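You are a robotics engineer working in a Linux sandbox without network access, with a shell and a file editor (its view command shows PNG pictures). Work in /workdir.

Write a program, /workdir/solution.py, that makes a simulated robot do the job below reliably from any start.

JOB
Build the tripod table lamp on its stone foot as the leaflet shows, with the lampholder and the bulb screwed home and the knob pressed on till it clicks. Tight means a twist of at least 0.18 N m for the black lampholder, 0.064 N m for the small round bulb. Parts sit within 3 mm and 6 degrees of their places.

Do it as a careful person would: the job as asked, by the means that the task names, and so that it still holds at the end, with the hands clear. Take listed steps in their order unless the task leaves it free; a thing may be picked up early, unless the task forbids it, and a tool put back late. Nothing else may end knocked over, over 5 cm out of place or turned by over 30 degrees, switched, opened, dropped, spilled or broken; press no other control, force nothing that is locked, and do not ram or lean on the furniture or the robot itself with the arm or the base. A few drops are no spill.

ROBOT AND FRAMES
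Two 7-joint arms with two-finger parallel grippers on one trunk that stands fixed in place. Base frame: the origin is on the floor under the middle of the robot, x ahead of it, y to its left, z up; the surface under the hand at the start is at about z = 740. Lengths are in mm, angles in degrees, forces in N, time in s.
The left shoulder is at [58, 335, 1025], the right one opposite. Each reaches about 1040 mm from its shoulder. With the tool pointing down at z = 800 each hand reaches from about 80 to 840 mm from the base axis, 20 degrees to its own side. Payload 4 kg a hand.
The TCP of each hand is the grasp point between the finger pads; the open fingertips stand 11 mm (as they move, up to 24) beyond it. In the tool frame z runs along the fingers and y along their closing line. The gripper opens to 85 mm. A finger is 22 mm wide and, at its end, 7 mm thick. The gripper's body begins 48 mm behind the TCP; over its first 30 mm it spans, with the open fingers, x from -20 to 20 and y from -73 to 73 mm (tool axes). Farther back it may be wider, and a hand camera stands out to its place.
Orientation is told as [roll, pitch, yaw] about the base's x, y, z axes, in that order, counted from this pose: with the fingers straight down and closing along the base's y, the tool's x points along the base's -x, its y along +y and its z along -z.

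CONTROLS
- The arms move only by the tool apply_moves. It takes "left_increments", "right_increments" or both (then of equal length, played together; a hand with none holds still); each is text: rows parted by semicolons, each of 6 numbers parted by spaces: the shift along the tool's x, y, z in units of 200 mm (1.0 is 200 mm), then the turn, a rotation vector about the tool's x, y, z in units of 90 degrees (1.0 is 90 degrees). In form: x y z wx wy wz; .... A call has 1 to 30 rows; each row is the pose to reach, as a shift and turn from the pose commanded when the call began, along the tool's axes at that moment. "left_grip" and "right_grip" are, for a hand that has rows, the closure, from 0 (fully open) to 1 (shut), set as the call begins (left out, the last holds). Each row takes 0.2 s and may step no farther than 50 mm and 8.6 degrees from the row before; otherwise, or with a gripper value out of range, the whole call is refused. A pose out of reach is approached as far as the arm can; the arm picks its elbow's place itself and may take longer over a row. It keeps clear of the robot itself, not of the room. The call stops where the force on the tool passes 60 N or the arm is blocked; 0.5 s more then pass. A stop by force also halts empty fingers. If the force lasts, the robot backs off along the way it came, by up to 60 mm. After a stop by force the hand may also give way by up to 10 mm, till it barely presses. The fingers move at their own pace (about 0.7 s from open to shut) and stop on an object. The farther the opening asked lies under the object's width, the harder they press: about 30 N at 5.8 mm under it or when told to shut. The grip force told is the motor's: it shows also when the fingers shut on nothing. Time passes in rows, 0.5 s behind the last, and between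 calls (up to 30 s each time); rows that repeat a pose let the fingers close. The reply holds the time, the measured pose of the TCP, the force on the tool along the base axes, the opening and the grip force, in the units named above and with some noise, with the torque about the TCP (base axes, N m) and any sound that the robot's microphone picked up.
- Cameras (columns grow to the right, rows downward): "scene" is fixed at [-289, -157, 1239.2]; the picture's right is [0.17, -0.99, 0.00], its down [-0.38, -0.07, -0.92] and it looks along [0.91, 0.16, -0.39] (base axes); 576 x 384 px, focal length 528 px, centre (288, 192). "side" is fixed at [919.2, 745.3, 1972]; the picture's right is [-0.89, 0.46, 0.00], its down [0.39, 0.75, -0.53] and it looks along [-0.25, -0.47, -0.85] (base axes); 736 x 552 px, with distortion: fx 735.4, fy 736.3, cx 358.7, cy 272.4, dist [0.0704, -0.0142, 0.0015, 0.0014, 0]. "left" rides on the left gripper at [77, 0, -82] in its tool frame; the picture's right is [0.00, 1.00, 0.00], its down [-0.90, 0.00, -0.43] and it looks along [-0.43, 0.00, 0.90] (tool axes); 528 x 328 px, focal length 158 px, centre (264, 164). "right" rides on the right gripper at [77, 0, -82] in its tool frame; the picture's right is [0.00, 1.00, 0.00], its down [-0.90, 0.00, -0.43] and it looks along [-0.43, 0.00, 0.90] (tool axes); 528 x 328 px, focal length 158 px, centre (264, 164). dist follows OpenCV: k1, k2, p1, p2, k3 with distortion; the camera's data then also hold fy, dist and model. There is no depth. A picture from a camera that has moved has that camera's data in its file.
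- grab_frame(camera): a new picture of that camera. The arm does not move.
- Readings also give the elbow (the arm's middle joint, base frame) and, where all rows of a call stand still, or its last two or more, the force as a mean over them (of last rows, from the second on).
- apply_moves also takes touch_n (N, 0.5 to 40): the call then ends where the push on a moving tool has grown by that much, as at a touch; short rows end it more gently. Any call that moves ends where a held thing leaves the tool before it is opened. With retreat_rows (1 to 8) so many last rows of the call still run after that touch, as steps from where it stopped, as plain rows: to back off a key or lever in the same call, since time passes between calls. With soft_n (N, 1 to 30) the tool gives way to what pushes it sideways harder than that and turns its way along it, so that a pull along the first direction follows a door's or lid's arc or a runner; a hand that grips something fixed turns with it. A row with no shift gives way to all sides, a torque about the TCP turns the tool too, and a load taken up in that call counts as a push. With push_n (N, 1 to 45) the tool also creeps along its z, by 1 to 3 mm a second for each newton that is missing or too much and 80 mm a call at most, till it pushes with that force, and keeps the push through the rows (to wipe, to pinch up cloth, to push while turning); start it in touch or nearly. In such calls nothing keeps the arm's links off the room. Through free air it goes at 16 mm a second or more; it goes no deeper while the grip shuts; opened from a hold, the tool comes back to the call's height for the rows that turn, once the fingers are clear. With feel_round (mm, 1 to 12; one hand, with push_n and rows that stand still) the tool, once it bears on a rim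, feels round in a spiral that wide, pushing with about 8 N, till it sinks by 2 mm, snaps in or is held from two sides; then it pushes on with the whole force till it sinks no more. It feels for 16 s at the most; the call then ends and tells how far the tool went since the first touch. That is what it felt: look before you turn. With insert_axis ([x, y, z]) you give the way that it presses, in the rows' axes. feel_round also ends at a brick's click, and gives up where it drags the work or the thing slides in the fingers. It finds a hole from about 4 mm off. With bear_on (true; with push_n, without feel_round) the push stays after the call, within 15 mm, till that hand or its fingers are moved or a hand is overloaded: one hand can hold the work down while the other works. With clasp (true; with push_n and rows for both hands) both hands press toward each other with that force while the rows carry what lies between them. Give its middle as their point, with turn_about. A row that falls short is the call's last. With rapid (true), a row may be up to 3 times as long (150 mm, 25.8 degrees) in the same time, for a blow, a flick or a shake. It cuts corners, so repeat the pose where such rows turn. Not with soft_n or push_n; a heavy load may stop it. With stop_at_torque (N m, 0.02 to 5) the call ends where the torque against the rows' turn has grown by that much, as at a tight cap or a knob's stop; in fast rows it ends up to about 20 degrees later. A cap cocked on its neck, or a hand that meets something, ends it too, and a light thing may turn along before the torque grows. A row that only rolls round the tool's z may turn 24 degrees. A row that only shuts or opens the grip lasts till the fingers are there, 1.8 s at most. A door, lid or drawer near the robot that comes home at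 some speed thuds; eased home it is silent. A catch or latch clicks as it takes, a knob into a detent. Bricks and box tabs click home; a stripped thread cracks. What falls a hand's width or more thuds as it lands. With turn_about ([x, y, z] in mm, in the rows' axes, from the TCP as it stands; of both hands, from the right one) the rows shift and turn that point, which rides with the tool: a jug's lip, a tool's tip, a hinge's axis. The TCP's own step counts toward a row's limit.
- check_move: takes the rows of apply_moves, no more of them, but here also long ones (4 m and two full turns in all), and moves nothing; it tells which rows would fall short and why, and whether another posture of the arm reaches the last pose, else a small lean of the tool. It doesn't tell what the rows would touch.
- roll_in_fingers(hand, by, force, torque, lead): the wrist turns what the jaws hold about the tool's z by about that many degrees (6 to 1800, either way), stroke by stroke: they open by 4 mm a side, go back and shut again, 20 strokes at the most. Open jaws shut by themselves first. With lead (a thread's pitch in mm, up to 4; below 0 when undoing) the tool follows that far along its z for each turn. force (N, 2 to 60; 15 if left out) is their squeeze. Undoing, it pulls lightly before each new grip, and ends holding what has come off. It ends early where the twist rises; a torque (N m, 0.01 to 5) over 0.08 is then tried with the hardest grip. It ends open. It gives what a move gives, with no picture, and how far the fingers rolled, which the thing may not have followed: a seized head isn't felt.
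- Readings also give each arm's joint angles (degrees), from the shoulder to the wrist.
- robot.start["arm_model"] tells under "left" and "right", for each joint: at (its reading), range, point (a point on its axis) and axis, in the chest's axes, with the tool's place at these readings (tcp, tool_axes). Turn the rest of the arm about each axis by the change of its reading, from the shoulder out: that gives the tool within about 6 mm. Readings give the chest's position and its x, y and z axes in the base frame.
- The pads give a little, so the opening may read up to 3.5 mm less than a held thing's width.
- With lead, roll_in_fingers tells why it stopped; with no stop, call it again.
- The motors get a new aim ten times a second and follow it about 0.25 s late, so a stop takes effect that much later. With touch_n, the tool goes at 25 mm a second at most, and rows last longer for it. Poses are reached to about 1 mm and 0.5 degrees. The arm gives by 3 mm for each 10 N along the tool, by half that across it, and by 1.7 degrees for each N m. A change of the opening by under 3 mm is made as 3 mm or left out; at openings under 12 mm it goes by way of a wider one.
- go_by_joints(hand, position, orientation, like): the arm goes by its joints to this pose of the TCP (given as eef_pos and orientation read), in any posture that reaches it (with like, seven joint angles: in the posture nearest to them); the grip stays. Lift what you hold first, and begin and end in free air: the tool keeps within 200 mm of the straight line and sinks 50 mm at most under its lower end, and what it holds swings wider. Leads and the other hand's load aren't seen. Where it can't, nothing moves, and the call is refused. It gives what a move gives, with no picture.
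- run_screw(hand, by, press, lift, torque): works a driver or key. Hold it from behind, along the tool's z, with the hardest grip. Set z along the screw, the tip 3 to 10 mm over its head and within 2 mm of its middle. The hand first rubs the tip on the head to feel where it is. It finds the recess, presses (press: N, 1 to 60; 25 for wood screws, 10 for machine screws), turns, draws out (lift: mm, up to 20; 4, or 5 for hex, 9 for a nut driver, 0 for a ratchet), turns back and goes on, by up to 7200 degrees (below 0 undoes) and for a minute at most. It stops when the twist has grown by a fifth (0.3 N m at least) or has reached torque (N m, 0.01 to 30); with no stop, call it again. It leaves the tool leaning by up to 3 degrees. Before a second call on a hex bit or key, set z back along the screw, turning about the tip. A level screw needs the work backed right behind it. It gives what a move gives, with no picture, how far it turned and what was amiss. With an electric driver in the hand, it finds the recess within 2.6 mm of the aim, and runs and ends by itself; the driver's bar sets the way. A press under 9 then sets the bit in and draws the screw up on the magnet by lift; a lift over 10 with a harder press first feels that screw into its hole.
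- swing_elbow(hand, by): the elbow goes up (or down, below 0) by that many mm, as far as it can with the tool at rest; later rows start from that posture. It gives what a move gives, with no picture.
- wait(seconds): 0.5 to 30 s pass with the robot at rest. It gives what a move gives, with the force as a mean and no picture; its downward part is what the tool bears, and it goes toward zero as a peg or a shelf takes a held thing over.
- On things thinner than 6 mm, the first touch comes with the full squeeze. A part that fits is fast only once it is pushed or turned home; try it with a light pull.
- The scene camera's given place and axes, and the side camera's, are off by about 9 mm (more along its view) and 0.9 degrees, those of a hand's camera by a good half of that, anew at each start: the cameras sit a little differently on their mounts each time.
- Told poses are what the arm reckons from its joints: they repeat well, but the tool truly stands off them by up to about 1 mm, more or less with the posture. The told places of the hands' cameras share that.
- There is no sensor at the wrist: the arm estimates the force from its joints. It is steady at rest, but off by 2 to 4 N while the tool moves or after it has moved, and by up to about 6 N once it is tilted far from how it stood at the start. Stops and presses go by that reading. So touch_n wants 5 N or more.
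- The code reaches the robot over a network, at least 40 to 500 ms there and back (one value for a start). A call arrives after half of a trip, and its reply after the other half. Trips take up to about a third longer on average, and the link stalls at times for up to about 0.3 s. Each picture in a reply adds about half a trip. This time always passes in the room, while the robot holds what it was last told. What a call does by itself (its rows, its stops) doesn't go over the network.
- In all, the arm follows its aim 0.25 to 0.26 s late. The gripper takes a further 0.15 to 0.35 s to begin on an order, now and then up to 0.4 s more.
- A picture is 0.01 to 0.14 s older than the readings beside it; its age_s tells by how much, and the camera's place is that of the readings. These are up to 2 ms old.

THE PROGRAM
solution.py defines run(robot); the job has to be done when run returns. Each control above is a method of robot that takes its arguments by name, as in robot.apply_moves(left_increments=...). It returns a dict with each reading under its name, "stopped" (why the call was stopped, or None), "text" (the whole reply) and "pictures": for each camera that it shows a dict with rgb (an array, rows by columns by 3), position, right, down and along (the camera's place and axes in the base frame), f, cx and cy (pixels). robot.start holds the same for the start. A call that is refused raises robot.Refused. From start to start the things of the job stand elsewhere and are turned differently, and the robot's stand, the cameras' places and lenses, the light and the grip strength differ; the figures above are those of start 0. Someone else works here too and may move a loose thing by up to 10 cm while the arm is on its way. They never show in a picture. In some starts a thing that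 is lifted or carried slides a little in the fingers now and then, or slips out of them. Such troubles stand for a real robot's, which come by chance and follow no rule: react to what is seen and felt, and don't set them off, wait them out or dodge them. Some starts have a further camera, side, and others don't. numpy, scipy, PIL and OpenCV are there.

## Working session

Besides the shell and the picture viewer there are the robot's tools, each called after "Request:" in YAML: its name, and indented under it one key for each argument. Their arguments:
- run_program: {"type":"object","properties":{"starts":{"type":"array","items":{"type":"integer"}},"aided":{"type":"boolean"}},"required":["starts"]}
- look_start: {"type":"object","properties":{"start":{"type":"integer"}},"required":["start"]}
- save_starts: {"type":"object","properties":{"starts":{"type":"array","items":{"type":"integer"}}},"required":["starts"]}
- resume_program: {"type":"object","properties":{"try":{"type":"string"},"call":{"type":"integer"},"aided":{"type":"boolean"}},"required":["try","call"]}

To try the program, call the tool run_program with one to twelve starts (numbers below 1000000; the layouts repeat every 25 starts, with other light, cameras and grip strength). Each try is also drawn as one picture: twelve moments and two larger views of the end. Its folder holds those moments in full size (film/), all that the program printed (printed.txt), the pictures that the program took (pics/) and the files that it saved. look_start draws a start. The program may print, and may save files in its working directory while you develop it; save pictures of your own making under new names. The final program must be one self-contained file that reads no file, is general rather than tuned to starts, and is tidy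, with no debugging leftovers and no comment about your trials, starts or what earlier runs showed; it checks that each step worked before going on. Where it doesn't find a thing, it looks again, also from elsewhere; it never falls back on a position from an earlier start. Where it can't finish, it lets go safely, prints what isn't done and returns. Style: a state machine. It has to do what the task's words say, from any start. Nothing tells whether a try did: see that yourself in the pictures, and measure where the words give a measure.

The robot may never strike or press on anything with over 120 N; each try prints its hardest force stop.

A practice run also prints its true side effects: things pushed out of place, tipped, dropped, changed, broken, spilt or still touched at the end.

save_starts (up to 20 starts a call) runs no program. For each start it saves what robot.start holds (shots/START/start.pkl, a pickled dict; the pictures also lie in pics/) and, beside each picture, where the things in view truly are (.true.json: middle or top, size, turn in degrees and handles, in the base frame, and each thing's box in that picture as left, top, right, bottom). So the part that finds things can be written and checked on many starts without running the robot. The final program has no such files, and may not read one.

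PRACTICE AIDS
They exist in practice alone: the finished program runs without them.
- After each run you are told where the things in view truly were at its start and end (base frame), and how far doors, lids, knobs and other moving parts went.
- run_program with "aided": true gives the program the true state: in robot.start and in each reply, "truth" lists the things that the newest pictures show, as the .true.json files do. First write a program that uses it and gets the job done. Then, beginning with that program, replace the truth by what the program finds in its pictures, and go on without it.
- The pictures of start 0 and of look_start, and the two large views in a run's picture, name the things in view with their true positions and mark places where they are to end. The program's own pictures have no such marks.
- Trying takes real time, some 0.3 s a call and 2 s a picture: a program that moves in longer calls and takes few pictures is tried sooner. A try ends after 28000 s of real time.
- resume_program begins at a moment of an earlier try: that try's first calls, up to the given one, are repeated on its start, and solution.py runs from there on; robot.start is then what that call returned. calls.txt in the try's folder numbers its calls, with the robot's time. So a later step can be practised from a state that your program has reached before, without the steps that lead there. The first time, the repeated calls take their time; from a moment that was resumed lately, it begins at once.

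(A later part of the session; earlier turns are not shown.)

```bash
cd /workdir; cat src/a_base.py src/d_arm.py src/e_scene.py
```

```text
"""Builds the tripod table lamp with two arms and their hand cameras.

Lengths are in mm, angles in degrees, forces in N; places are in the base frame.
A tool pose is (position, azimuth, tilt) with a level closing line: the azimuth is
that of the camera's side of the hand, and a tilt above 0 leans the fingers that way.
"""
import collections
import copy
import itertools
import re

import cv2
import numpy as np
from scipy.spatial import ConvexHull, cKDTree
from scipy.spatial.transform import Rotation

UP = np.array([0.0, 0.0, 1.0])
EYE = np.eye(3)
TABLE_Z = 740.0


class Trouble(Exception):
    """A step could not be done as planned."""


class Hopeless(Trouble):
    """A step could not be done, and trying it often will not help."""


class Misfit(Trouble):
    """What is held does not sit in the fingers as it was thought to."""


def wrap(angle):
    return (angle + 180.0) % 360.0 - 180.0


def heading(angle):
    a = np.radians(angle)
    return np.array([np.cos(a), np.sin(a), 0.0])


def bearing(vector):
    return float(np.degrees(np.arctan2(vector[1], vector[0])))


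def norm(vector):
    return float(np.linalg.norm(vector))


def unit(vector):
    return vector / (np.linalg.norm(vector, axis=-1, keepdims=True) + 1e-12)


def turn(rotvec):
    return cv2.Rodrigues(np.radians(np.asarray(rotvec, float)))[0]


def turn_of(matrix):
    return Rotation.from_matrix(matrix).as_rotvec(degrees=True)


def tool_axes(azimuth, tilt):
    c, s = np.cos(np.radians(tilt)), np.sin(np.radians(tilt))
    x, z = heading(azimuth) * c + UP * s, heading(azimuth) * s - UP * c
    return np.column_stack([x, np.cross(z, x), z])


class Frame:
    """A rigid placement: origin p and axes R."""

    def __init__(self, p=(0, 0, 0), R=EYE):
        self.p, self.R = np.array(p, float), np.array(R, float)

    def out(self, points):
        return np.asarray(points, float) @ self.R.T + self.p

    def into(self, points):
        return (np.asarray(points, float) - self.p) @ self.R

    def __mul__(self, other):
        return Frame(self.out(other.p), self.R @ other.R)

    def inverse(self):
        return Frame(-self.p @ self.R, self.R.T)

    def shifted(self, shift):
        return Frame(self.p + shift, self.R)

    @property
    def yaw(self):
        return bearing(self.R[:, 0])

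    @property
    def lean(self):
        return float(np.degrees(np.arccos(np.clip(self.R[2, 2], -1, 1))))


def standing(x, y, z, yaw=0.0):
    return Frame((x, y, z), turn((0, 0, yaw)))


def spun(frame, angle):
    return frame * standing(0, 0, 0, angle)


class Pose(Frame):
    """A tool pose with a level closing line."""

    def __init__(self, p, azimuth, tilt):
        super().__init__(p, tool_axes(azimuth, tilt))
        self.azimuth, self.tilt = float(azimuth), float(tilt)

    def shifted(self, shift):
        return Pose(self.p + shift, self.azimuth, self.tilt)

    def at_height(self, z):
        return Pose((self.p[0], self.p[1], z), self.azimuth, self.tilt)

    def rolled(self, angle):
        """The pose leaned aside, its closing line off level by this much."""
        pose = copy.copy(self)
        pose.R = turn(heading(self.azimuth) * angle) @ self.R
        return pose

    def toward(self, other, share):
        return Pose(self.p + (other.p - self.p) * share, self.azimuth + (other.azimuth - self.azimuth) * share,
                    self.tilt + (other.tilt - self.tilt) * share)


# ---------------------------------------------------------------- arms

WRIST_BACK = 310.0
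UPPER_ARM, FOREARM = 420.8, 314.4
WRIST_REACH = (255.0, 730.0)
FULL_OPENING = 85.0


def rows_text(rows):
    return ";".join(" ".join("%.5f" % v for v in row) for row in rows)


class Arm:
    """One arm: keeps its commanded pose and turns tool poses into rows."""

    def __init__(self, robot, side):
        self.robot, self.side, self.reply = robot, side, robot.start
        model = robot.start["arm_model"][side]
        chest = Frame(robot.start["chest position"], np.array(robot.start["chest axes"]).T)
        self.shoulder = chest.out(model["point"][1])
        self.outward = np.sign(self.shoulder[1])
        self.roll_sign = -np.sign(np.dot(model["axis"][6], model["tool_axes"][2]))
        self.aim = self.measured()
        self.clicked = False

    def read(self, key):
        return self.reply[self.side + "_" + key]

    @property
    def tool(self):
        R = Rotation.from_euler("xyz", self.read("orientation"), degrees=True).as_matrix()
        return Frame(self.read("eef_pos"), R @ np.diag([-1.0, 1.0, -1.0]))

    @property
    def opening(self):
        return float(self.read("opening"))

    @property
    def force(self):
        return np.array(self.read("wrist_force"), float)

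    def measured(self):
        tool = self.tool
        rough = self.bearing_to(tool) + self.roll_sign * self.read("joint angles")[6]
        azimuth = rough + wrap(bearing(tool.R[:, 1]) + 90 - rough)
        pose = Pose(tool.p, azimuth, np.degrees(np.arctan2(tool.R[2, 0], -tool.R[2, 2])))
        pose.R = tool.R
        return pose

    def trim(self, point=(0, 0, 0)):
        """In free air: takes up what lies between the commanded pose and the measured one, at this point of the tool."""
        if norm(turn_of(self.tool.R @ self.aim.R.T)) > 0.7:
            self.aim = self.measured()
        else:
            self.aim = copy.copy(self.aim)
            self.aim.p = self.aim.p + self.tool.out(point) - self.aim.out(point)

    def wrist(self, pose):
        return pose.p - pose.R[:, 2] * WRIST_BACK - self.shoulder

    def bearing_to(self, pose):
        return bearing(self.wrist(pose))

    def twist(self, pose):
        """How far the hand is rolled from the middle of its range at this pose."""
        return wrap(pose.azimuth - self.bearing_to(pose))

    def unwound(self, pose):
        """The same pose, its azimuth counted the way round that the wrist can roll."""
        return Pose(pose.p, self.bearing_to(pose) + self.twist(pose), pose.tilt)

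    def ease(self, pose):
        """How far inside its reach and its joints' ranges the arm is at this pose, in about mm."""
        wrist = self.wrist(pose)
        span = norm(wrist)
        corner = np.arccos(np.clip((span ** 2 + FOREARM ** 2 - UPPER_ARM ** 2) / (2 * span * FOREARM), -1, 1))
        slope = np.arcsin(wrist[2] / span) - corner
        forearm = heading(bearing(wrist)) * np.cos(slope) + UP * np.sin(slope)
        x, y, z = pose.R.T
        hinge = np.cross(z, forearm)
        bend = np.degrees(np.arccos(np.clip(forearm @ z, -1, 1)))
        bend_down = np.degrees(np.arctan2(hinge @ heading(bearing(wrist) - 90), forearm @ z))
        roll, way = np.degrees(np.arctan2(hinge @ x, hinge @ y)), bearing(wrist) * self.outward
        return min(WRIST_REACH[1] - span, span - WRIST_REACH[0], 3 * (114 - bend), 3 * (bend_down - 5),
                   2 * (158 - max(abs(roll), abs(self.twist(pose)))), norm(wrist[:2]) - 130,
                   3 * (115 - way), 3 * (68 + way), wrist[1] * self.outward + 620)

    def polar(self, pose):
        """A pose told by its wrist's bearing and distance, the TCP's height, the twist and the tilt."""
        way = self.bearing_to(pose)
        return np.array([way, norm(self.wrist(pose)[:2]), pose.p[2], pose.azimuth - way, pose.tilt])

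    def from_polar(self, polar, least=0.0):
        """The pose told that way; rolled back, and drawn in or out, as far as it takes to be in reach."""
        way, distance, z, twist, tilt = polar
        azimuth = way + np.clip(twist, -150, 150)
        back = tool_axes(azimuth, tilt)[:, 2] * WRIST_BACK
        rise = z - back[2] - self.shoulder[2]
        limits = np.sqrt(np.maximum((np.array(WRIST_REACH) + (least + 1, -least - 1)) ** 2 - rise ** 2, 0))
        for change in (*sorted(range(-240, 240, 8), key=abs), 0):
            pose = Pose(self.shoulder + heading(way) * (np.clip(distance, *limits) + change) + back, azimuth, tilt).at_height(z)
            if self.ease(pose) >= least:
                break
        return pose

    def within_reach(self, pose, least=0.0):
        return pose if self.ease(pose) >= least else self.from_polar(self.polar(pose), least)

    def poses_along(self, waypoints, step, turn_step):
        poses, last = [], self.aim
        for pose in waypoints:
            swing = np.hypot(pose.azimuth - last.azimuth, pose.tilt - last.tilt)
            count = int(max(1, np.ceil(norm(pose.p - last.p) / step), np.ceil(swing / turn_step)))
            poses += [last.toward(pose, (i + 1) / count) for i in range(count)]
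            last = pose
        return poses

    def rows_to(self, poses):
        rows, last = [], np.zeros(3)
        for pose in poses:
            short = turn_of(self.aim.R.T @ pose.R)
            last = min((short, short - 360 * unit(short)), key=lambda way: norm(way - last))
            rows.append(np.r_[self.aim.into(pose.p) / 200, last / 90])
        return rows_text(rows)

    def play(self, poses, opening=None, **options):
        """One call of apply_moves; returns why it stopped, or None."""
        options[self.side + "_increments"] = self.rows_to(poses)
        if opening is not None:
            options[self.side + "_grip"] = float(np.clip(1 - opening / FULL_OPENING, 0, 1))
        self.reply = self.robot.apply_moves(**options)
        stopped = self.reply["stopped"]
        if not stopped:
            self.aim = poses[-1]
        elif "row's line" in stopped:
            line = poses[-1].p - self.aim.p
            self.aim = self.aim.toward(poses[-1], (self.tool.p - self.aim.p) @ line / max(line @ line, 1e-6))
        else:
            self.aim = self.measured()
        self.clicked |= any(sound in self.reply["text"] for sound in ("snap", "click"))
        return stopped

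    def follow(self, waypoints, step=45.0, turn_step=8.2, opening=None, **options):
        """Goes through the waypoints; returns why it stopped, or None."""
        poses = self.poses_along(waypoints, step, turn_step)
        for i in range(0, len(poses), 30):
            stopped = self.play(poses[i:i + 30], opening, **options)
            if stopped:
                return stopped
            if norm(self.aim.p - self.tool.p) > 8:
                return "fell short"
        return None

    def set_opening(self, opening):
        self.play([self.aim], opening)

    def rest(self, seconds=0.5):
        self.reply = self.robot.wait(seconds=seconds)

    def go_by_joints(self, pose, like):
        """In free air: goes to a pose, in the posture nearest to these joint angles."""
        angles = Rotation.from_matrix(pose.R @ np.diag([-1.0, 1.0, -1.0])).as_euler("xyz", degrees=True)
        try:
            self.reply = self.robot.go_by_joints(hand=self.side, position=pose.p.tolist(), orientation=angles.tolist(),
                                                 like=list(like))
        except self.robot.Refused:
            log("go_by_joints refused")  #dbg
            return False
        self.aim = self.measured() if self.reply["stopped"] else self.unwound(pose)
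        return not self.reply["stopped"]

    def reset_aim(self):
        """Makes the pose that is measured the one that is commanded."""
        self.aim = self.measured()
        self.go_by_joints(self.aim, self.read("joint angles"))


# ---------------------------------------------------------------- the scene

CELL = 4.0
MAP_CORNER, MAP_SIZE = np.array([-400.0, -1200.0]), np.array([480, 600])
TRAVEL_MARGIN = 12.0
TRAVEL_FLOOR = TABLE_Z + ROD_TOP + 30


class Scene:
    """The things on the table. A rider stands in a tray or on the foot, and goes where that goes."""

    def __init__(self):
        self.things, self.riders, self.last_seen = {}, {}, {}
        self.unseen_top = TABLE_Z + SHAPES["leaflet"].height
        self.ground = None

    def __getitem__(self, name):
        return self.things[name]

    def copy(self):
        scene = copy.copy(self)
        scene.things, scene.riders = {name: thing.at(thing.frame) for name, thing in self.things.items()}, dict(self.riders)
        return scene

    def mark_ground(self):
        """Takes it that all things have been seen, and that there is table between them."""
        outline = self.cloud() * (1, 1, 0)
        self.unseen_top, self.ground = TABLE_Z, Solid(np.vstack([outline, outline + UP * 2 * TABLE_Z]))

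    def place(self, name, frame, shape=None):
        """The thing stands by itself at this frame."""
        self.riders.pop(name, None)
        if shape or name not in self.things:
            self.things[name] = Thing(name, frame, shape)
        self.things[name].frame = frame
        for rider, (base, slot) in self.riders.items():
            if base == name:
                self.things[rider].frame = frame * slot

    def seat(self, name, base, slot):
        self.place(name, self.things[base].frame * slot, SHAPES[name.split()[0]])
        self.riders[name] = (base, slot)

    def remove(self, name):
        self.riders.pop(name, None)
        self.last_seen[name] = self.things.pop(name).frame

    def base_of(self, name):
        return self.riders[name][0] if name in self.riders else name

    def slots(self, base):
        return {name: slot for name, (other, slot) in self.riders.items() if other == base}

    def group(self, name):
        """The thing together with what stands in or on it, as one."""
        thing = self.things[name]
        return joined(name, thing.frame, self.slots(name)) if self.slots(name) else thing.at(thing.frame)

    def groups(self, without=()):
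        return [self.group(name) for name in self.things if name not in self.riders and name not in without]

    def standing(self, without=()):
        return [thing for name, thing in self.things.items() if name not in without]

    def cloud(self, without=()):
        return np.vstack([np.zeros((0, 3))] + [thing.cloud for thing in self.standing(without)])


def joined(base, frame, slots):
    pieces = [(SHAPES[name.split()[0]], slot, 0.5) for name, slot in slots.items()]
    pieces.insert(len(pieces) if base in TRAYS else 0, (SHAPES[base.split()[0]], Frame(), 1.0))
    shape = Shape(SHAPES[base.split()[0]].radius, max(piece.height + slot.p[2] for piece, slot, _ in pieces))
    for piece in pieces:
        shape.include(*piece)
    return Thing(base, frame, shape, slots)


class Heights:
    """The tops of all things as a map, grown by a margin."""

    def __init__(self, cloud, floor=TABLE_Z, margin=TRAVEL_MARGIN):
        tops = np.full(MAP_SIZE, floor, np.float32)
        np.maximum.at(tops, self.cells(cloud), cloud[:, 2])
        size = 2 * int(np.ceil(margin / CELL)) + 1
        self.tops = cv2.dilate(tops, cv2.getStructuringElement(cv2.MORPH_ELLIPSE, (size, size))) + margin
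        self.margin = margin

    def free(self, places):
        """Those of these places that lie on top, with nothing on them."""
        return places[np.abs(self.tops[self.cells(places)] - self.margin - places[:, 2]) < 2]

    def surfaces(self, places):
        """These places, and those above them on top of whatever stands there."""
        tops = np.column_stack([places[:, :2], self.tops[self.cells(places)] - self.margin])
        return np.vstack([places, tops[tops[:, 2] > places[:, 2] + 2]])

    @staticmethod
    def cells(points):
        return tuple(((points[:, :2] - MAP_CORNER) / CELL).astype(int).clip(0, MAP_SIZE - 1).T)

    def lift(self, pose, skin):
        """How much higher the hand and its load must be to pass over everything."""
        points = pose.out(skin)
        return float((self.tops[self.cells(points)] - points[:, 2]).max())

    def above(self, pose, skin):
        return pose.shifted(UP * max(0.0, self.lift(pose, skin)))


def clearance(pose, opening, cloud, cap=15.0):
    """The gap between the hand and the nearest of these points, or between its body and the table."""
    local = pose.into(cloud)
    local = local[(np.abs(local[:, 0] - 24) < 84 + cap) & (np.abs(local[:, 1]) < 75 + cap) & (local[:, 2] < 25 + cap)]
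    gap = min(cap, pose.out(BODY_CORNERS)[:, 2].min() - TABLE_Z)
    for solid in hand_solids(opening):
        low, high = solid.corners.min(axis=0) - cap, solid.corners.max(axis=0) + cap
        near = local[np.all((local > low) & (local < high), axis=1)]
        if len(near):
            gap = min(gap, float(solid.distance(near).min()))
    return gap


def routes(arm, start, goal, skin):
    """Ways from one pose to another, as (rise, crossing, descent, whether it is a roomy one); the roomier ones first."""
    a, b = arm.polar(start), arm.polar(goal)
    extent = max(norm(goal.p - start.p), 3 * abs(b[3] - a[3]), 5 * abs(b[4] - a[4]), 10 * abs(b[0] - a[0]))
    if extent < 130:
        yield [], [start.toward(goal, share) for share in np.linspace(0, 1, int(extent / 12) + 2)[1:]], [], True
    level = max(a[2], b[2])
    floor = max(level, TRAVEL_FLOOR - min(((pose.out(skin) - pose.p)[:, 2].min() for pose in (start, goal))))
    high, low = list(floor + np.arange(0, 200, 30)), list(np.arange(floor - 30, level - 1, -30))
    plain, bowed = ((0, 0), (0, 1)), ((-70, 0), (70, 0), (-150, 0))
    for heights, shapes in ((high, plain), (high, bowed), (low, plain + bowed)):
        for z, (bow, upright) in itertools.product(heights, shapes):
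            shares = np.linspace(0, 1, int((extent + 3 * abs(bow)) / 12) + 2)
            way = a + (b - a) * shares[:, None]
            way[:, 1] += bow * np.sin(np.pi * shares)
            way[:, 2] = z
            way[:, 4] *= 1 - upright * np.sin(np.pi * shares)
            crossing = [arm.from_polar(polar) for polar in way]
            rise = [arm.from_polar(np.r_[a[:2], h, a[3:]]) for h in np.arange(z, a[2] + 3, -14)[::-1]]
            descent = [arm.from_polar(np.r_[b[:2], h, b[3:]]) for h in np.arange(z - 14, b[2] + 3, -14)]
            yield rise, crossing[1:], descent + [goal], heights is high and not bow
    for offsets in np.random.default_rng(0).uniform((-12, -130, 0, 0, 0), (12, 60, 200, 0, 0), (300, 2, 5)):
        up, down = a + offsets[0], b + offsets[1]
        rise, crossing, descent = ([arm.from_polar(polar) for polar in np.linspace(p, q, count)[1:]]
                                   for p, q, count in ((a, up, 16), (up, down, int(extent / 12) + 16), (down, b, 16)))
        yield rise, crossing, descent[:-1] + [goal], False


def find_route(arm, start, goal, skin, heights):
    """The first way that is in reach and clear of everything, or None."""
    least = min(0.0, arm.ease(start), arm.ease(goal)) - 3
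    for route in routes(arm, start, goal, skin):
        if all(arm.ease(pose) >= least and heights.lift(pose, skin) < 2 for stretch in route[:3] for pose in stretch):
            return route
    return None
```

```bash
cd /workdir; cat src/f_hands.py
```

```text
# ---------------------------------------------------------------- parts and grips

TILTS = {25: 0, 15: 2, 35: 3, 0: 6, 45: 8, 55: 14, -15: 16}
ROUND = np.arange(0, 360, 15)
HOLDER_SEAT = 160.4
HOLDER_TOP = HOLDER_SEAT + 34


class Part:
    """How a part is held and where it goes.

    It is `width` wide in the fingers, whose lowest corner is `low` above its underside and which bear
    `bearing_at` above that. The levels are those of its underside above the table: it passes over the
    lamp at `top`, meets its mate at `mouth`, comes to `rest`, and after screwing or pressing is at `seat`.
    """

    stands = True

    def __init__(self, width, low, bearing_at, top, mouth, rest, seat=None, spins=ROUND, tilts=TILTS, slack=16.0):
        self.width, self.low, self.bearing_at = width, low, bearing_at
        self.top, self.mouth, self.rest, self.seat = top, mouth, rest, seat or rest
        self.spins, self.tilts, self.wide = spins, tilts, min(FULL_OPENING, width + slack)

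    def grips(self):
        """The ways to hold it, as (cost, the tool in the part's frame)."""
        for tilt, cost in self.tilts.items():
            side, t = (1 if tilt >= 0 else -1), np.radians(abs(tilt))
            ahead = (PAD_HALF - 0.1 * abs(tilt) - self.bearing_at * np.sin(t)) / np.cos(t)
            R = tool_axes(0, tilt)
            grip = Frame(np.array([-side * ahead, 0, self.low]) - R @ (-side * PAD_HALF, 0, finger_tip(self.width)), R)
            for half_turn in (0, 180)[:1 if self.spins is ROUND else 2]:
                yield cost, standing(0, 0, 0, half_turn) * grip

    def pinches(self, shape):
        """The lines on which the fingers can close however it lies, as (cost, width, its spin, a frame with y along the line)."""
        for spin in self.spins:
            yield 0, self.width, spin, Frame((0, 0, self.low + self.bearing_at))
        if shape.height < 40:
            yield 4, shape.height, 0, Frame(shape.middle, turn((90, 0, 0)))

    def paths(self, scene):
        """The ways onto the foot, as frames of the part on the foot: from its seat up to where it comes in."""
        return [[standing(0, 0, z) for z in (self.seat, self.top + 14)]]

    def homes(self, scene):
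        """The free slots that it fits into, as (tray, frame)."""
        return []


class Knob(Part):
    def paths(self, scene):
        return [[standing(SHAFT_OUT, 0, z) for z in (self.seat, self.top + 25)]]


class Pipe(Part):
    def pinches(self, shape):
        for (cost, width, spin, line), end in itertools.product(super().pinches(shape), (Frame(), shape.flip)):
            yield cost, width, spin, end * line


class Bulb(Part):
    def homes(self, scene):
        return [("board", BOARD_SLOTS["bulb"])]


class Leg(Part):
    stands = False

    def pinches(self, shape):
        yield 0, 12, 0, Frame((-41, 0, 109), turn((0, 0, 90)))
        for cost, x, z in ((0, -26, 84), (2, -31, 93), (4, -20.5, 58), (8, -10, 37)):
            yield cost, self.width, 0, Frame((x, 0, z))
            yield cost, 11, 0, Frame((x, 0, z), turn((0, -27, 0)) @ turn((0, 0, 90)))

    def homes(self, scene):
        taken = [slot.p for slot in scene.slots("rack").values()]
        return [("rack", standing(20.45, slot.p[1], 0, yaw) * standing(-20.45, -slot.p[1], 0) * slot)
                for slot in RACK_SLOTS.values() for yaw in (0, 180) if all(norm(slot.p - other) > 10 for other in taken)]

    def grips(self):
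        for lean, cost in ((15, 0), (7, 1), (25, 1), (0, 3), (35, 5), (-10, 8), (-20, 12)):
            for x, z, extra in ((-26, 84, 0), (-31, 93, 2), (-35, 103, 5)):
                for azimuth, tilt, blind in ((0, -lean, 0), (180, lean, 14 if 0 < lean < 20 else 3)):
                    R = tool_axes(azimuth, tilt)
                    yield cost + extra + blind, Frame(np.array([x, 0, z]) - R[:, 2] * (finger_tip(self.width) - 11), R)

    def paths(self, scene):
        taken = [slot.yaw for name, slot in scene.slots("foot").items() if name in RACK_SLOTS]
        way = ((0, self.seat), (0, self.top + 10), (16, self.top + 22))
        return [[standing(0, 0, 0, angle) * standing(SOCKET_OUT + x, 0, z) for x, z in way]
                for angle in SOCKET_ANGLES if all(abs(wrap(angle - other)) > 30 for other in taken)]


LEG = Leg(10, 0, 0, FOOT_TOP, FOOT_TOP, FOOT_TOP - SOCKET_DEPTH, spins=(0,), slack=10)
FOOT = Part(8, 135, 12, 0, 0, 0, slack=22)
PARTS = {
    "knob": Knob(22, 4, 7, SHAFT_TOP, SHAFT_TOP, 24.5, 23, tilts={15: 0, 25: 2, 35: 6}),
    "leg 1": LEG,
    "leg 2": LEG,
    "leg 3": LEG,
    "collar": Part(41, 2.5, 8, ROD_TOP, ROD_TOP - 12, 109.6),
    "bead": Part(26, 2.5, 6, ROD_TOP, ROD_TOP, 125.6),
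    "sleeve": Part(15, 3, 8, ROD_TOP, ROD_TOP, 141.5),
    "cup": Part(62, 2, 6, ROD_TOP, ROD_TOP, 157.5),
    "holder": Part(26, 17, 9, ROD_TOP, ROD_TOP, 166.2, HOLDER_SEAT, tilts={0: 0}),
    "cover": Pipe(33, 15, 10, HOLDER_TOP, HOLDER_TOP, HOLDER_SEAT),
    "bulb": Bulb(39, 36, 11, HOLDER_TOP, HOLDER_TOP - 1.4, 185, 177, tilts={0: 0}),
    "tube": Pipe(56, 66, 14, 244, ROD_TOP, HOLDER_SEAT, slack=22),
    "shade": Part(62, 83, 10, 253, 169.5, 162, spins=(0, 120, 240), slack=18),
}
THREADS = {"holder": (1.25, 0.34), "bulb": (2.8, 0.125)}  # lead in mm, tightening torque in N m


def levelled(frame, pivot=(0, 0, 0)):
    """The nearest pose with a level closing line that leaves this point of the tool where it is."""
    pose = Pose(frame.p, bearing(frame.R[:, 1]) + 90, np.degrees(np.arctan2(frame.R[2, 0], -frame.R[2, 2])))
    return pose.shifted(frame.out(pivot) - pose.out(pivot))


def merit(arm, frames, opening, cloud, beat=-1e3):
    """How good a row of tool poses is for this arm, or None if it won't do or can't beat a given merit."""
    poses = [levelled(frame) for frame in frames]
    ease = min(arm.ease(pose) for pose in poses)
    worth = -14 * np.exp(-max(ease, 0) / 18) - abs(arm.twist(poses[0])) / 60
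    if ease < 0 or worth < beat:
        return None
    room = clearance(poses[0], opening, cloud)
    for a, b in zip(poses, poses[1:]):
        steps = int(norm(b.p - a.p) / 14) + 1
        for i in range(steps):
            if room < 0.5:
                return None
            room = min(room, clearance(a.shifted((b.p - a.p) * (i + 1) / steps), opening, cloud))
    return None if room < 0.5 else worth - 20 * np.exp(-room / 3)


def best_path(arm, paths, grip, opening, cloud):
    """Of these paths of a part, the best for the arm that holds it with this grip: (merit, path), or None."""
    best = None
    for path in sorted(paths, key=lambda path: abs(arm.twist(levelled(path[0] * grip)))):
        worth = merit(arm, [frame * grip for frame in path], opening, cloud, best[0] if best else -1e3)
        if worth is not None and (not best or worth > best[0]):
            best = (worth, path)
    return best


# Who takes a part: with which grip, bearing `width` apart and opening to `wide`, and the part spun by how much.
# Its path is told in the frame of a base (the foot or a tray), or with no base ends on the table.
Plan = collections.namedtuple("Plan", "worth hand grip width wide spin base path")


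def plan_put(scene, name, hand, grip):
    """The best way onto the foot for a part held with this grip, or None."""
    part, foot = PARTS[name], scene["foot"].frame
    paths = [[foot * spun(frame, spin) for frame in path] for path in part.paths(scene) for spin in part.spins]
    best = best_path(hand, paths, grip, part.wide, scene.cloud([name]))
    return best and Plan(best[0], hand, grip, part.width, part.wide, 0, "foot", [foot.inverse() * frame for frame in best[1]])


def stands_ready(scene, name):
    return name in scene.riders or PARTS[name].stands and scene[name].frame.lean < 5


def plan_part(scene, name, hands):
    """The best way to take a part and put it on the foot, or None."""
    thing, part, cloud = scene[name], PARTS[name], scene.cloud([name])
    lifts = [[spun(thing.frame, spin).shifted(UP * z) for z in (0, 35)] for spin in part.spins]
    best = None
    for (cost, grip), hand in itertools.product(sorted(part.grips(), key=lambda way: way[0]), hands * stands_ready(scene, name)):
        cost += 0 if hand.mount.fitted else 3
        take = (not best or -cost - 1 > best.worth) and best_path(hand, lifts, grip, part.wide, cloud)
        put = take and (not best or take[0] - cost - 0.5 > best.worth) and plan_put(scene, name, hand, grip)
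        if put and (not best or take[0] + put.worth - cost > best.worth):
            best = put._replace(worth=take[0] + put.worth - cost, spin=take[1][0].yaw - thing.frame.yaw)
    return best


STEEPEST = (-42, 67)
OFF_LEVEL = 22.0


def slope(frame):
    """How far a tool's closing line is off level."""
    return float(np.degrees(np.arcsin(min(1.0, abs(frame.R[2, 1])))))


def workable(frame, off_level):
    return slope(frame) < off_level and STEEPEST[0] < levelled(frame).tilt < STEEPEST[1]


def drawn_up(grip, width, shape, frame, margin):
    """The grip drawn up till the fingertips are this much above the lowest point of the part, which lies at this frame."""
    tips = (frame * grip).out([(x, 0, finger_tip(width)) for x in (-PAD_HALF, PAD_HALF)])
    lift = max(0.0, frame.out(shape.cloud)[:, 2].min() + margin - tips[:, 2].min())
    return grip * Frame((frame * grip).R[2] * (lift, 0, lift))


def free_spots(scene, name, hand):
    """A few places on the table, clear of the other things and of where the part is now, and handy for this arm."""
    places = area(scene["foot"].frame.p, 450, 15, TABLE_Z)
    gaps, inside = cKDTree(scene.cloud()[:, :2]).query(places[:, :2])[0], -scene.ground.distance(places + UP * 200)
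    awkward = np.abs(np.linalg.norm(places - hand.shoulder, axis=1) - 600) + np.maximum(0, -places[:, 1] * hand.outward)
    size = np.linalg.norm(WHOLE[name.split()[0]].cloud - WHOLE[name.split()[0]].middle, axis=1).max()
    worths, spots = np.minimum(gaps, 100) + np.minimum(inside, 60) - awkward / 4, []
    for k in np.argsort(-worths):
        if gaps[k] > min(size, 76) + 8 and inside[k] > 0 and len(spots) < 4 and all(norm(places[k] - spot) > 70 for spot in spots):
            spots.append(places[k])
    return spots


def berths(scene, name, hand, axes):
    """Where a part can be put down, as (cost, base, paths): ready for use and at no cost, or lying, or turned as it is."""
    kind, part, spots = name.split()[0], PARTS[name], free_spots(scene, name, hand)
    for tray, slot in () if part.stands else part.homes(scene):
        mouth = scene[tray].frame.out(slot.out(UP * 7))
        yield 0, tray, [[standing(*mouth[:2], TABLE_Z + z, (scene[tray].frame * slot).yaw) for z in (slot.p[2], 36, 50)]]
    rests = [(30 * bool(frame.lean), frame) for _, frame in RESTS[kind][not part.stands:] if frame.lean < 179]
    for cost, rest in rests + [(0, WHOLE[kind].flip)] * (kind in EITHER_WAY_UP) + [(45, WHOLE[kind].laid(axes))]:
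        yield cost, None, [[standing(*spot, yaw).shifted(UP * z) * rest for z in (0, 40)]
                           for spot in spots for yaw in range(0, 360, 20)]


class Prospects:
    """The merit of the step that would follow if a part were put down here or there; where there is none, chance picks the place."""

    def __init__(self, scene, name, hands):
        self.scene, self.name, self.hands, self.known = scene, name, hands, {}
        self.shape, self.random = WHOLE[name.split()[0]], np.random.default_rng(int(100 * norm(scene[name].frame.p)))

    def key(self, frame):
        return tuple(np.round(frame.out([(0, 0, 0), (0, 0, 50), self.shape.middle]), -1).ravel())

    def at_most(self, frame):
        return self.known.get(self.key(frame), 0.0)

    def worth(self, base, frame):
        if self.key(frame) not in self.known:
            scene, name = self.scene.copy(), self.name
            scene.place(name, frame * self.shape.flip if name in EITHER_WAY_UP and frame.lean > 135 else frame, self.shape)
            if base:
                scene.seat(name, base, scene[base].frame.inverse() * frame)
            ready = stands_ready(scene, name)
            plan = plan_part(scene, name, self.hands) if ready else plan_rest(scene, name, self.hands, True)
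            self.known[self.key(frame)] = plan.worth if plan else -50.0 if ready else self.random.uniform(-150, -90)
        return self.known[self.key(frame)]


def plan_down(scene, take, name, ways, prospects=None, beat=-1e3, fixed=False):
    """Adds the best of these berths to the plan for taking a part, or gives None. Unless fixed, the grip is drawn up to suit."""
    shape, cloud, best = WHOLE[name.split()[0]], scene.cloud([name]), None
    for cost, base, paths in ways:
        if paths and take.worth - cost > beat and workable(paths[0][0] * take.grip, 3 if base else 9):
            grip = take.grip if fixed else drawn_up(take.grip, take.width, shape, paths[0][0], -3)
            so_far, origin = take.worth - cost - norm(grip.p - take.grip.p) / 2, scene[base].frame if base else Frame()
            for path in paths:
                needed = beat + 0.5 - so_far - (prospects.at_most(path[0]) if prospects else 0)
                worth = merit(take.hand, [frame * grip for frame in path], take.wide, cloud, needed) if needed < 0 else None
                if worth is not None and worth > needed:
                    worth += so_far + (prospects.worth(base, path[0]) if prospects else 0)
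                    if worth > beat:
                        on_base = [origin.inverse() * frame for frame in path]
                        beat, best = worth, take._replace(worth=worth, grip=grip, base=base, path=on_base)
    return best


def pickups(thing, part, edges):
    """The grips on a part as it lies, as (cost, width, spin, grip), the cheapest first; in a tight place, with the pads' edges."""
    grips = []
    for cost, width, spin, line in part.pinches(thing.shape):
        frame = spun(thing.frame, spin)
        for angle, side, edge in itertools.product(range(5, 360, 10), (0, 180), edges) if slope(frame * line) < OFF_LEVEL else ():
            deep = line * Frame(R=turn((0, angle, 0))) * standing(edge, 0, 9 - finger_tip(width), side)
            if workable(frame * deep, OFF_LEVEL):
                grip = drawn_up(deep, width, thing.shape, frame, 2)
                awkward = norm(grip.p - deep.p) / 2 + slope(frame * grip) / 2 + abs(levelled(frame * grip).tilt - 10) / 15
                grips.append((cost + awkward, width, spin, grip))
    return sorted(grips, key=lambda way: way[0])


def plan_rest(scene, name, hands, last=False, edges=(0,)):
    """The best way to take a part as it lies and put it down better, or None. With last, it has to be ready for use then."""
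    thing, cloud, best = scene[name], scene.cloud([name]), None
    grips, prospects = pickups(thing, PARTS[name], edges), None if last else Prospects(scene, name, hands)
    ways = {(hand, spin): list(berths(scene, name, hand, spun(thing.frame, spin).R))
            for hand in hands for spin in {way[2] for way in grips}}
    for final, (cost, width, spin, grip), hand in itertools.product((True, False)[:2 - last], grips, hands):
        frame, cost, beat = spun(thing.frame, spin), cost + (0 if hand.mount.fitted else 3), best.worth if best else -1e3
        useful = [(price, base, paths) for price, base, paths in ways[hand, spin]
                  if paths and final == (not price) and -price - cost > beat and workable(paths[0][0] * grip, 9)]
        take = merit(hand, [frame.shifted(UP * z) * grip for z in (0, 35)], width + 9, cloud, beat + cost) if useful else None
        if take is not None and clearance(frame * grip, width + 4, thing.cloud) > 0:
            taking = Plan(take - cost, hand, grip, width, width + 9, spin, None, None)
            best = plan_down(scene, taking, name, useful, prospects, beat) or best
    return best


SHOVE = 30


def shoves(thing, way):
    """Poses of the shut fingers just behind a part, to push it this way."""
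    under = thing.frame.out(thing.shape.middle) * (1, 1, 0) + UP * (thing.cloud[:, 2].min() + 2.5)
    for azimuth, tilt, aside in itertools.product(way + np.arange(0, 360, 90), (0, 20, -20, 40), (0, 6, -6)):
        tip = tool_axes(azimuth, tilt) @ (-np.sign(tilt) * PAD_HALF, 0, finger_tip(0))
        pose = Pose(under + heading(way + 90) * aside - tip, azimuth, tilt)
        while min(clearance(pose.shifted(UP * z), 0, thing.cloud) for z in (0, 15, 30)) < 1.5:
            pose = pose.shifted(-heading(way) * 2.5)
        yield pose


def plan_shove(scene, name, hands):
    """The best way to push a part out of a place that is too tight to grip it in, or None. The path is the tool's."""
    thing, cloud, best = scene[name], scene.cloud([name]), None
    walls = cKDTree(cloud[cloud[:, 2] > thing.cloud[:, 2].min() + 3])
    for way in ROUND:
        gaps = [walls.query(thing.cloud + heading(way) * length)[0].min() for length in range(0, SHOVE + 1, 3)]
        beyond = scene.ground.distance(thing.frame.p + heading(way) * 2 * SHOVE + UP * 200)
        for pose in shoves(thing, way) if min(gaps) > min(gaps[0] - 1, 3) else ():
            path = [pose.shifted(UP * 40), pose, pose.shifted(heading(way) * SHOVE)]
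            for hand in hands:
                worth, gain = merit(hand, path, 0, cloud), min(gaps[-1], 25) - max(0.0, beyond)
                if worth is not None and (not best or worth + gain > best.worth):
                    best = Plan(worth + gain, hand, None, 0, 0, 0, None, path)
    return best


def plan_shift(scene, site, hands):
    """The best way to carry the foot by its rod to a site, or None."""
    foot, cloud = scene["foot"].frame, scene.cloud(["foot"])
    swing = wrap(site.yaw - foot.yaw)
    shares = np.linspace(0, 1, int(abs(swing) / 30) + 2)
    way = [spun(foot, swing * share).shifted((site.p - foot.p) * share + UP * 30) for share in shares]
    paths = [[spun(frame, spin) for frame in (foot, *way, site)] for spin in ROUND]
    ways = [(best_path(hand, paths, grip, FOOT.wide, cloud), cost, hand, grip) for cost, grip in FOOT.grips() for hand in hands]
    plans = [Plan(way[0] - cost, hand, grip, FOOT.width, FOOT.wide, way[1][0].yaw - foot.yaw, None, way[1])
             for way, cost, hand, grip in ways if way]
    return max(plans, key=lambda plan: plan.worth, default=None)


def rehearse(scene, site, hands, names, beat):
    """The merit of the hardest of these steps with the foot at this site, or None if it does not beat the one given."""
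    scene, worst = scene.copy(), 0.0
    scene.place("foot", site)
    for name, for_good in [(name, False) for name in names if name == "bulb"] + [(name, True) for name in names]:
        plan = plan_part(scene, name, hands)
        if not plan or plan.worth <= beat:
            return None
        worst = min(worst, plan.worth)
        if for_good:
            scene.seat(name, "foot", plan.path[0])
    return worst


FOOT_ROOM = 82.0
SITE_SHIFTS, SITE_WAYS = (15, 30, 45, 60, 80, 100, 120, 145, 170), np.array([0, 25, -25, 50, -50, 80, -80])
SITE_SPINS = (0, 25, -25, 55, -55, 90, -90, 120, -120, 150, -150)


def sites(scene, hands):
    """Where the foot can be put, as (cost, frame): toward the robot, on the table, and with a free straight way there."""
    foot = scene.group("foot")
    start, cloud = foot.frame.p, scene.cloud(foot.members)
    yield 0.0, foot.frame
    if not plan_shift(scene, foot.frame, hands):
        return
    low = cloud[cloud[:, 2] < TABLE_Z + 130, :2]
    middle = bearing(np.mean([hand.shoulder for hand in hands], axis=0) - start)
    for shift in [0 * UP] + [heading(way) * length for length in SITE_SHIFTS for way in middle + SITE_WAYS]:
        gaps = [np.linalg.norm(low - place[:2], axis=1).min() for place in between(start, start + shift, 12, 0)]
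        on_table = scene.ground.distance(start + shift) < max(-60, scene.ground.distance(start) + 1)
        if on_table and min(gaps) > min(FOOT_ROOM, gaps[0] - 1):
            for spin in SITE_SPINS[:None if foot.members & set(RACK_SLOTS) else 5]:
                if spin or shift.any():
                    yield 3 + norm(shift) / 9 + abs(spin) / 10, spun(foot.frame, spin).shifted(shift)


def choose_site(scene, hands, names, good_enough):
    """Where to do these steps: where the foot stands if that is good enough, else as near to it as will do; or None."""
    best = (-70.0, None)
    for cost, site in sorted(sites(scene, hands), key=lambda entry: entry[0]):
        if best[0] + cost > good_enough:
            break
        worst = rehearse(scene, site, hands, names, best[0] + cost + 0.5)
        if worst is not None and (not cost or plan_shift(scene, site, hands)):
            best = (worst - cost, site)
            log("site", cost, site.p - scene["foot"].frame.p, wrap(site.yaw - scene["foot"].frame.yaw), worst, len(names))  #dbg
    return best[1]


GENTLY = {"step": 3.5, "touch_n": 10}
PARKING_Z = 1140.0
PLAIN_POSTURE = (-50, 20, 0, 80, 0, 80, 0)


def thinned(start, poses, step, turn_step):
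    """Leaves out the poses that rows of this length can skip."""
    kept, last = [], start
    for pose, following in zip(poses, poses[1:]):
        if norm(following.p - last.p) > step or np.hypot(following.azimuth - last.azimuth, following.tilt - last.tilt) > turn_step:
            kept.append(pose)
            last = pose
    return kept + poses[-1:]


class Hand(Arm):
    """An arm with its camera and what it holds. The hold is the load's frame in the tool's."""

    def __init__(self, robot, side):
        super().__init__(robot, side)
        self.mount = Mount()
        self.load = self.hold = self.imprint = None
        self.held_at, self.slid, self.misses = 0.0, False, 0

    @property
    def skin(self):
        points = hand_skin(self.opening)
        return np.vstack([points, self.hold.out(self.load.shape.cloud)]) if self.load else points

    @property
    def carried(self):
        """Where the load is, by the arm's readings."""
        return self.tool * self.hold

    @property
    def level(self):
        return self.carried.p[2] - TABLE_Z

    def look(self):
        self.rest()
        self.mind_load()
        self.trim()
        picture = self.robot.grab_frame(camera=self.side)["pictures"][self.side]
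        keep(self, picture)  #dbg
        return View(picture, self.mount, self.tool, self.opening, self.load and self.load.at(self.carried))

    def pose_for(self, frame):
        """The tool pose that puts the load at this frame."""
        return self.near(levelled(frame * self.hold.inverse(), self.hold.p))

    def near(self, pose):
        return Pose(pose.p, self.aim.azimuth + wrap(pose.azimuth - self.aim.azimuth), pose.tilt)

    def parked(self):
        return self.from_polar((50 * self.outward, 430, PARKING_Z, 0, 0))

    def straighten(self):
        """Goes up and, by its joints, to its parking place with the elbow on top; tells whether it did."""
        self.follow([self.within_reach(self.aim.at_height(z)) for z in np.arange(PARKING_Z, self.aim.p[2], -25)[::-1]], step=30)
        return self.tool.p[2] > PARKING_Z - 135 and self.go_by_joints(self.parked(), PLAIN_POSTURE)

    @property
    def wound_up(self):
        return abs(self.read("joint angles")[0]) > 100 or abs(self.read("joint angles")[2]) > 90

    def aloft(self, pose):
        """The pose raised till the hand and its load are above all the loose things."""
        return pose.shifted(UP * max(0.0, TRAVEL_FLOOR - pose.out(self.skin)[:, 2].min()))

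    def follow(self, waypoints, **options):
        stopped = super().follow(waypoints, **options)
        self.mind_load()
        return stopped

    @property
    def emptied(self):
        return self.opening < self.held_at - 4

    def mind_load(self):
        if self.load and self.emptied:
            raise Trouble("the %s has slipped out of the fingers" % self.load.name)

    def move(self, *waypoints, **options):
        self.sweep([self.near(pose) for pose in waypoints], **options)

    def sweep(self, waypoints, **options):
        stopped = self.follow(waypoints, **options)
        if stopped:
            raise Trouble("the %s hand was stopped: %s" % (self.side, stopped))

    def lower(self, pose, force=7.0, step=1.5):
        """Goes toward a pose till it touches something; tells whether it did."""
        return bool(self.follow([self.near(pose)], step=step, touch_n=force))

    def rise(self, by, step=10.0):
        """Goes straight up, as far as the arm reaches."""
        top = next((up for up in np.arange(by, 0, -3.0) if self.ease(self.aim.shifted(UP * up)) > -3), 0.0)
        self.move(self.aim.shifted(UP * top), step=step)

    def grasp(self, thing, grip, width):
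        self.set_opening(0)
        self.rest()
        if not width - 3.5 < self.opening < width + 2:
            raise Trouble("the fingers are %.1f mm apart on the %s" % (self.opening, thing.name))
        off = self.tool.inverse() * thing.frame * grip
        self.load, self.hold, self.imprint = thing, Frame(off.p * (1, 0, 1), turn(turn_of(off.R) * (0, 1, 0))) * grip.inverse(), None
        self.held_at, self.slid, self.misses = self.opening, False, 0
        log("grasp", thing.name, "op", self.opening, "off", off.p, turn_of(off.R))  #dbg

    def release(self, opening):
        self.load = None
        self.set_opening(opening)

    def track(self, view, others=(), touch=None):
        """Takes account of any slide of the load in the fingers; tells how far that has moved its underside."""
        self.imprint = self.imprint or Imprint(view, view.loads[0])
        if view.hidden(self.carried.out(self.imprint.points), others).mean() > 0.35:
            log("track hidden")  #dbg
            return 0.0
        slide, margin = self.imprint.slide(view, self.hold, touch)
        before, end_on = self.hold, self.load.kind == "leg" and self.hold.p[0] < 10
        if end_on and margin > (12 if self.slid else 5):
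            log("track end on", slide.p[::2], turn_of(slide.R)[1], margin)  #dbg
            raise Misfit("the %s has slid in the fingers" % self.load.name)
        if not end_on and margin > (3 if self.slid or touch else 5):
            self.hold, self.slid = slide * self.hold, True
        log("track", self.load.name, slide.p[::2], "turn", turn_of(slide.R)[:2], "under", view.tool.R @ ((slide * before).p - before.p), "margin %.1f" % margin, "SLID" if before is not self.hold else "")  #dbg
        return norm(self.hold.p - before.p)
```

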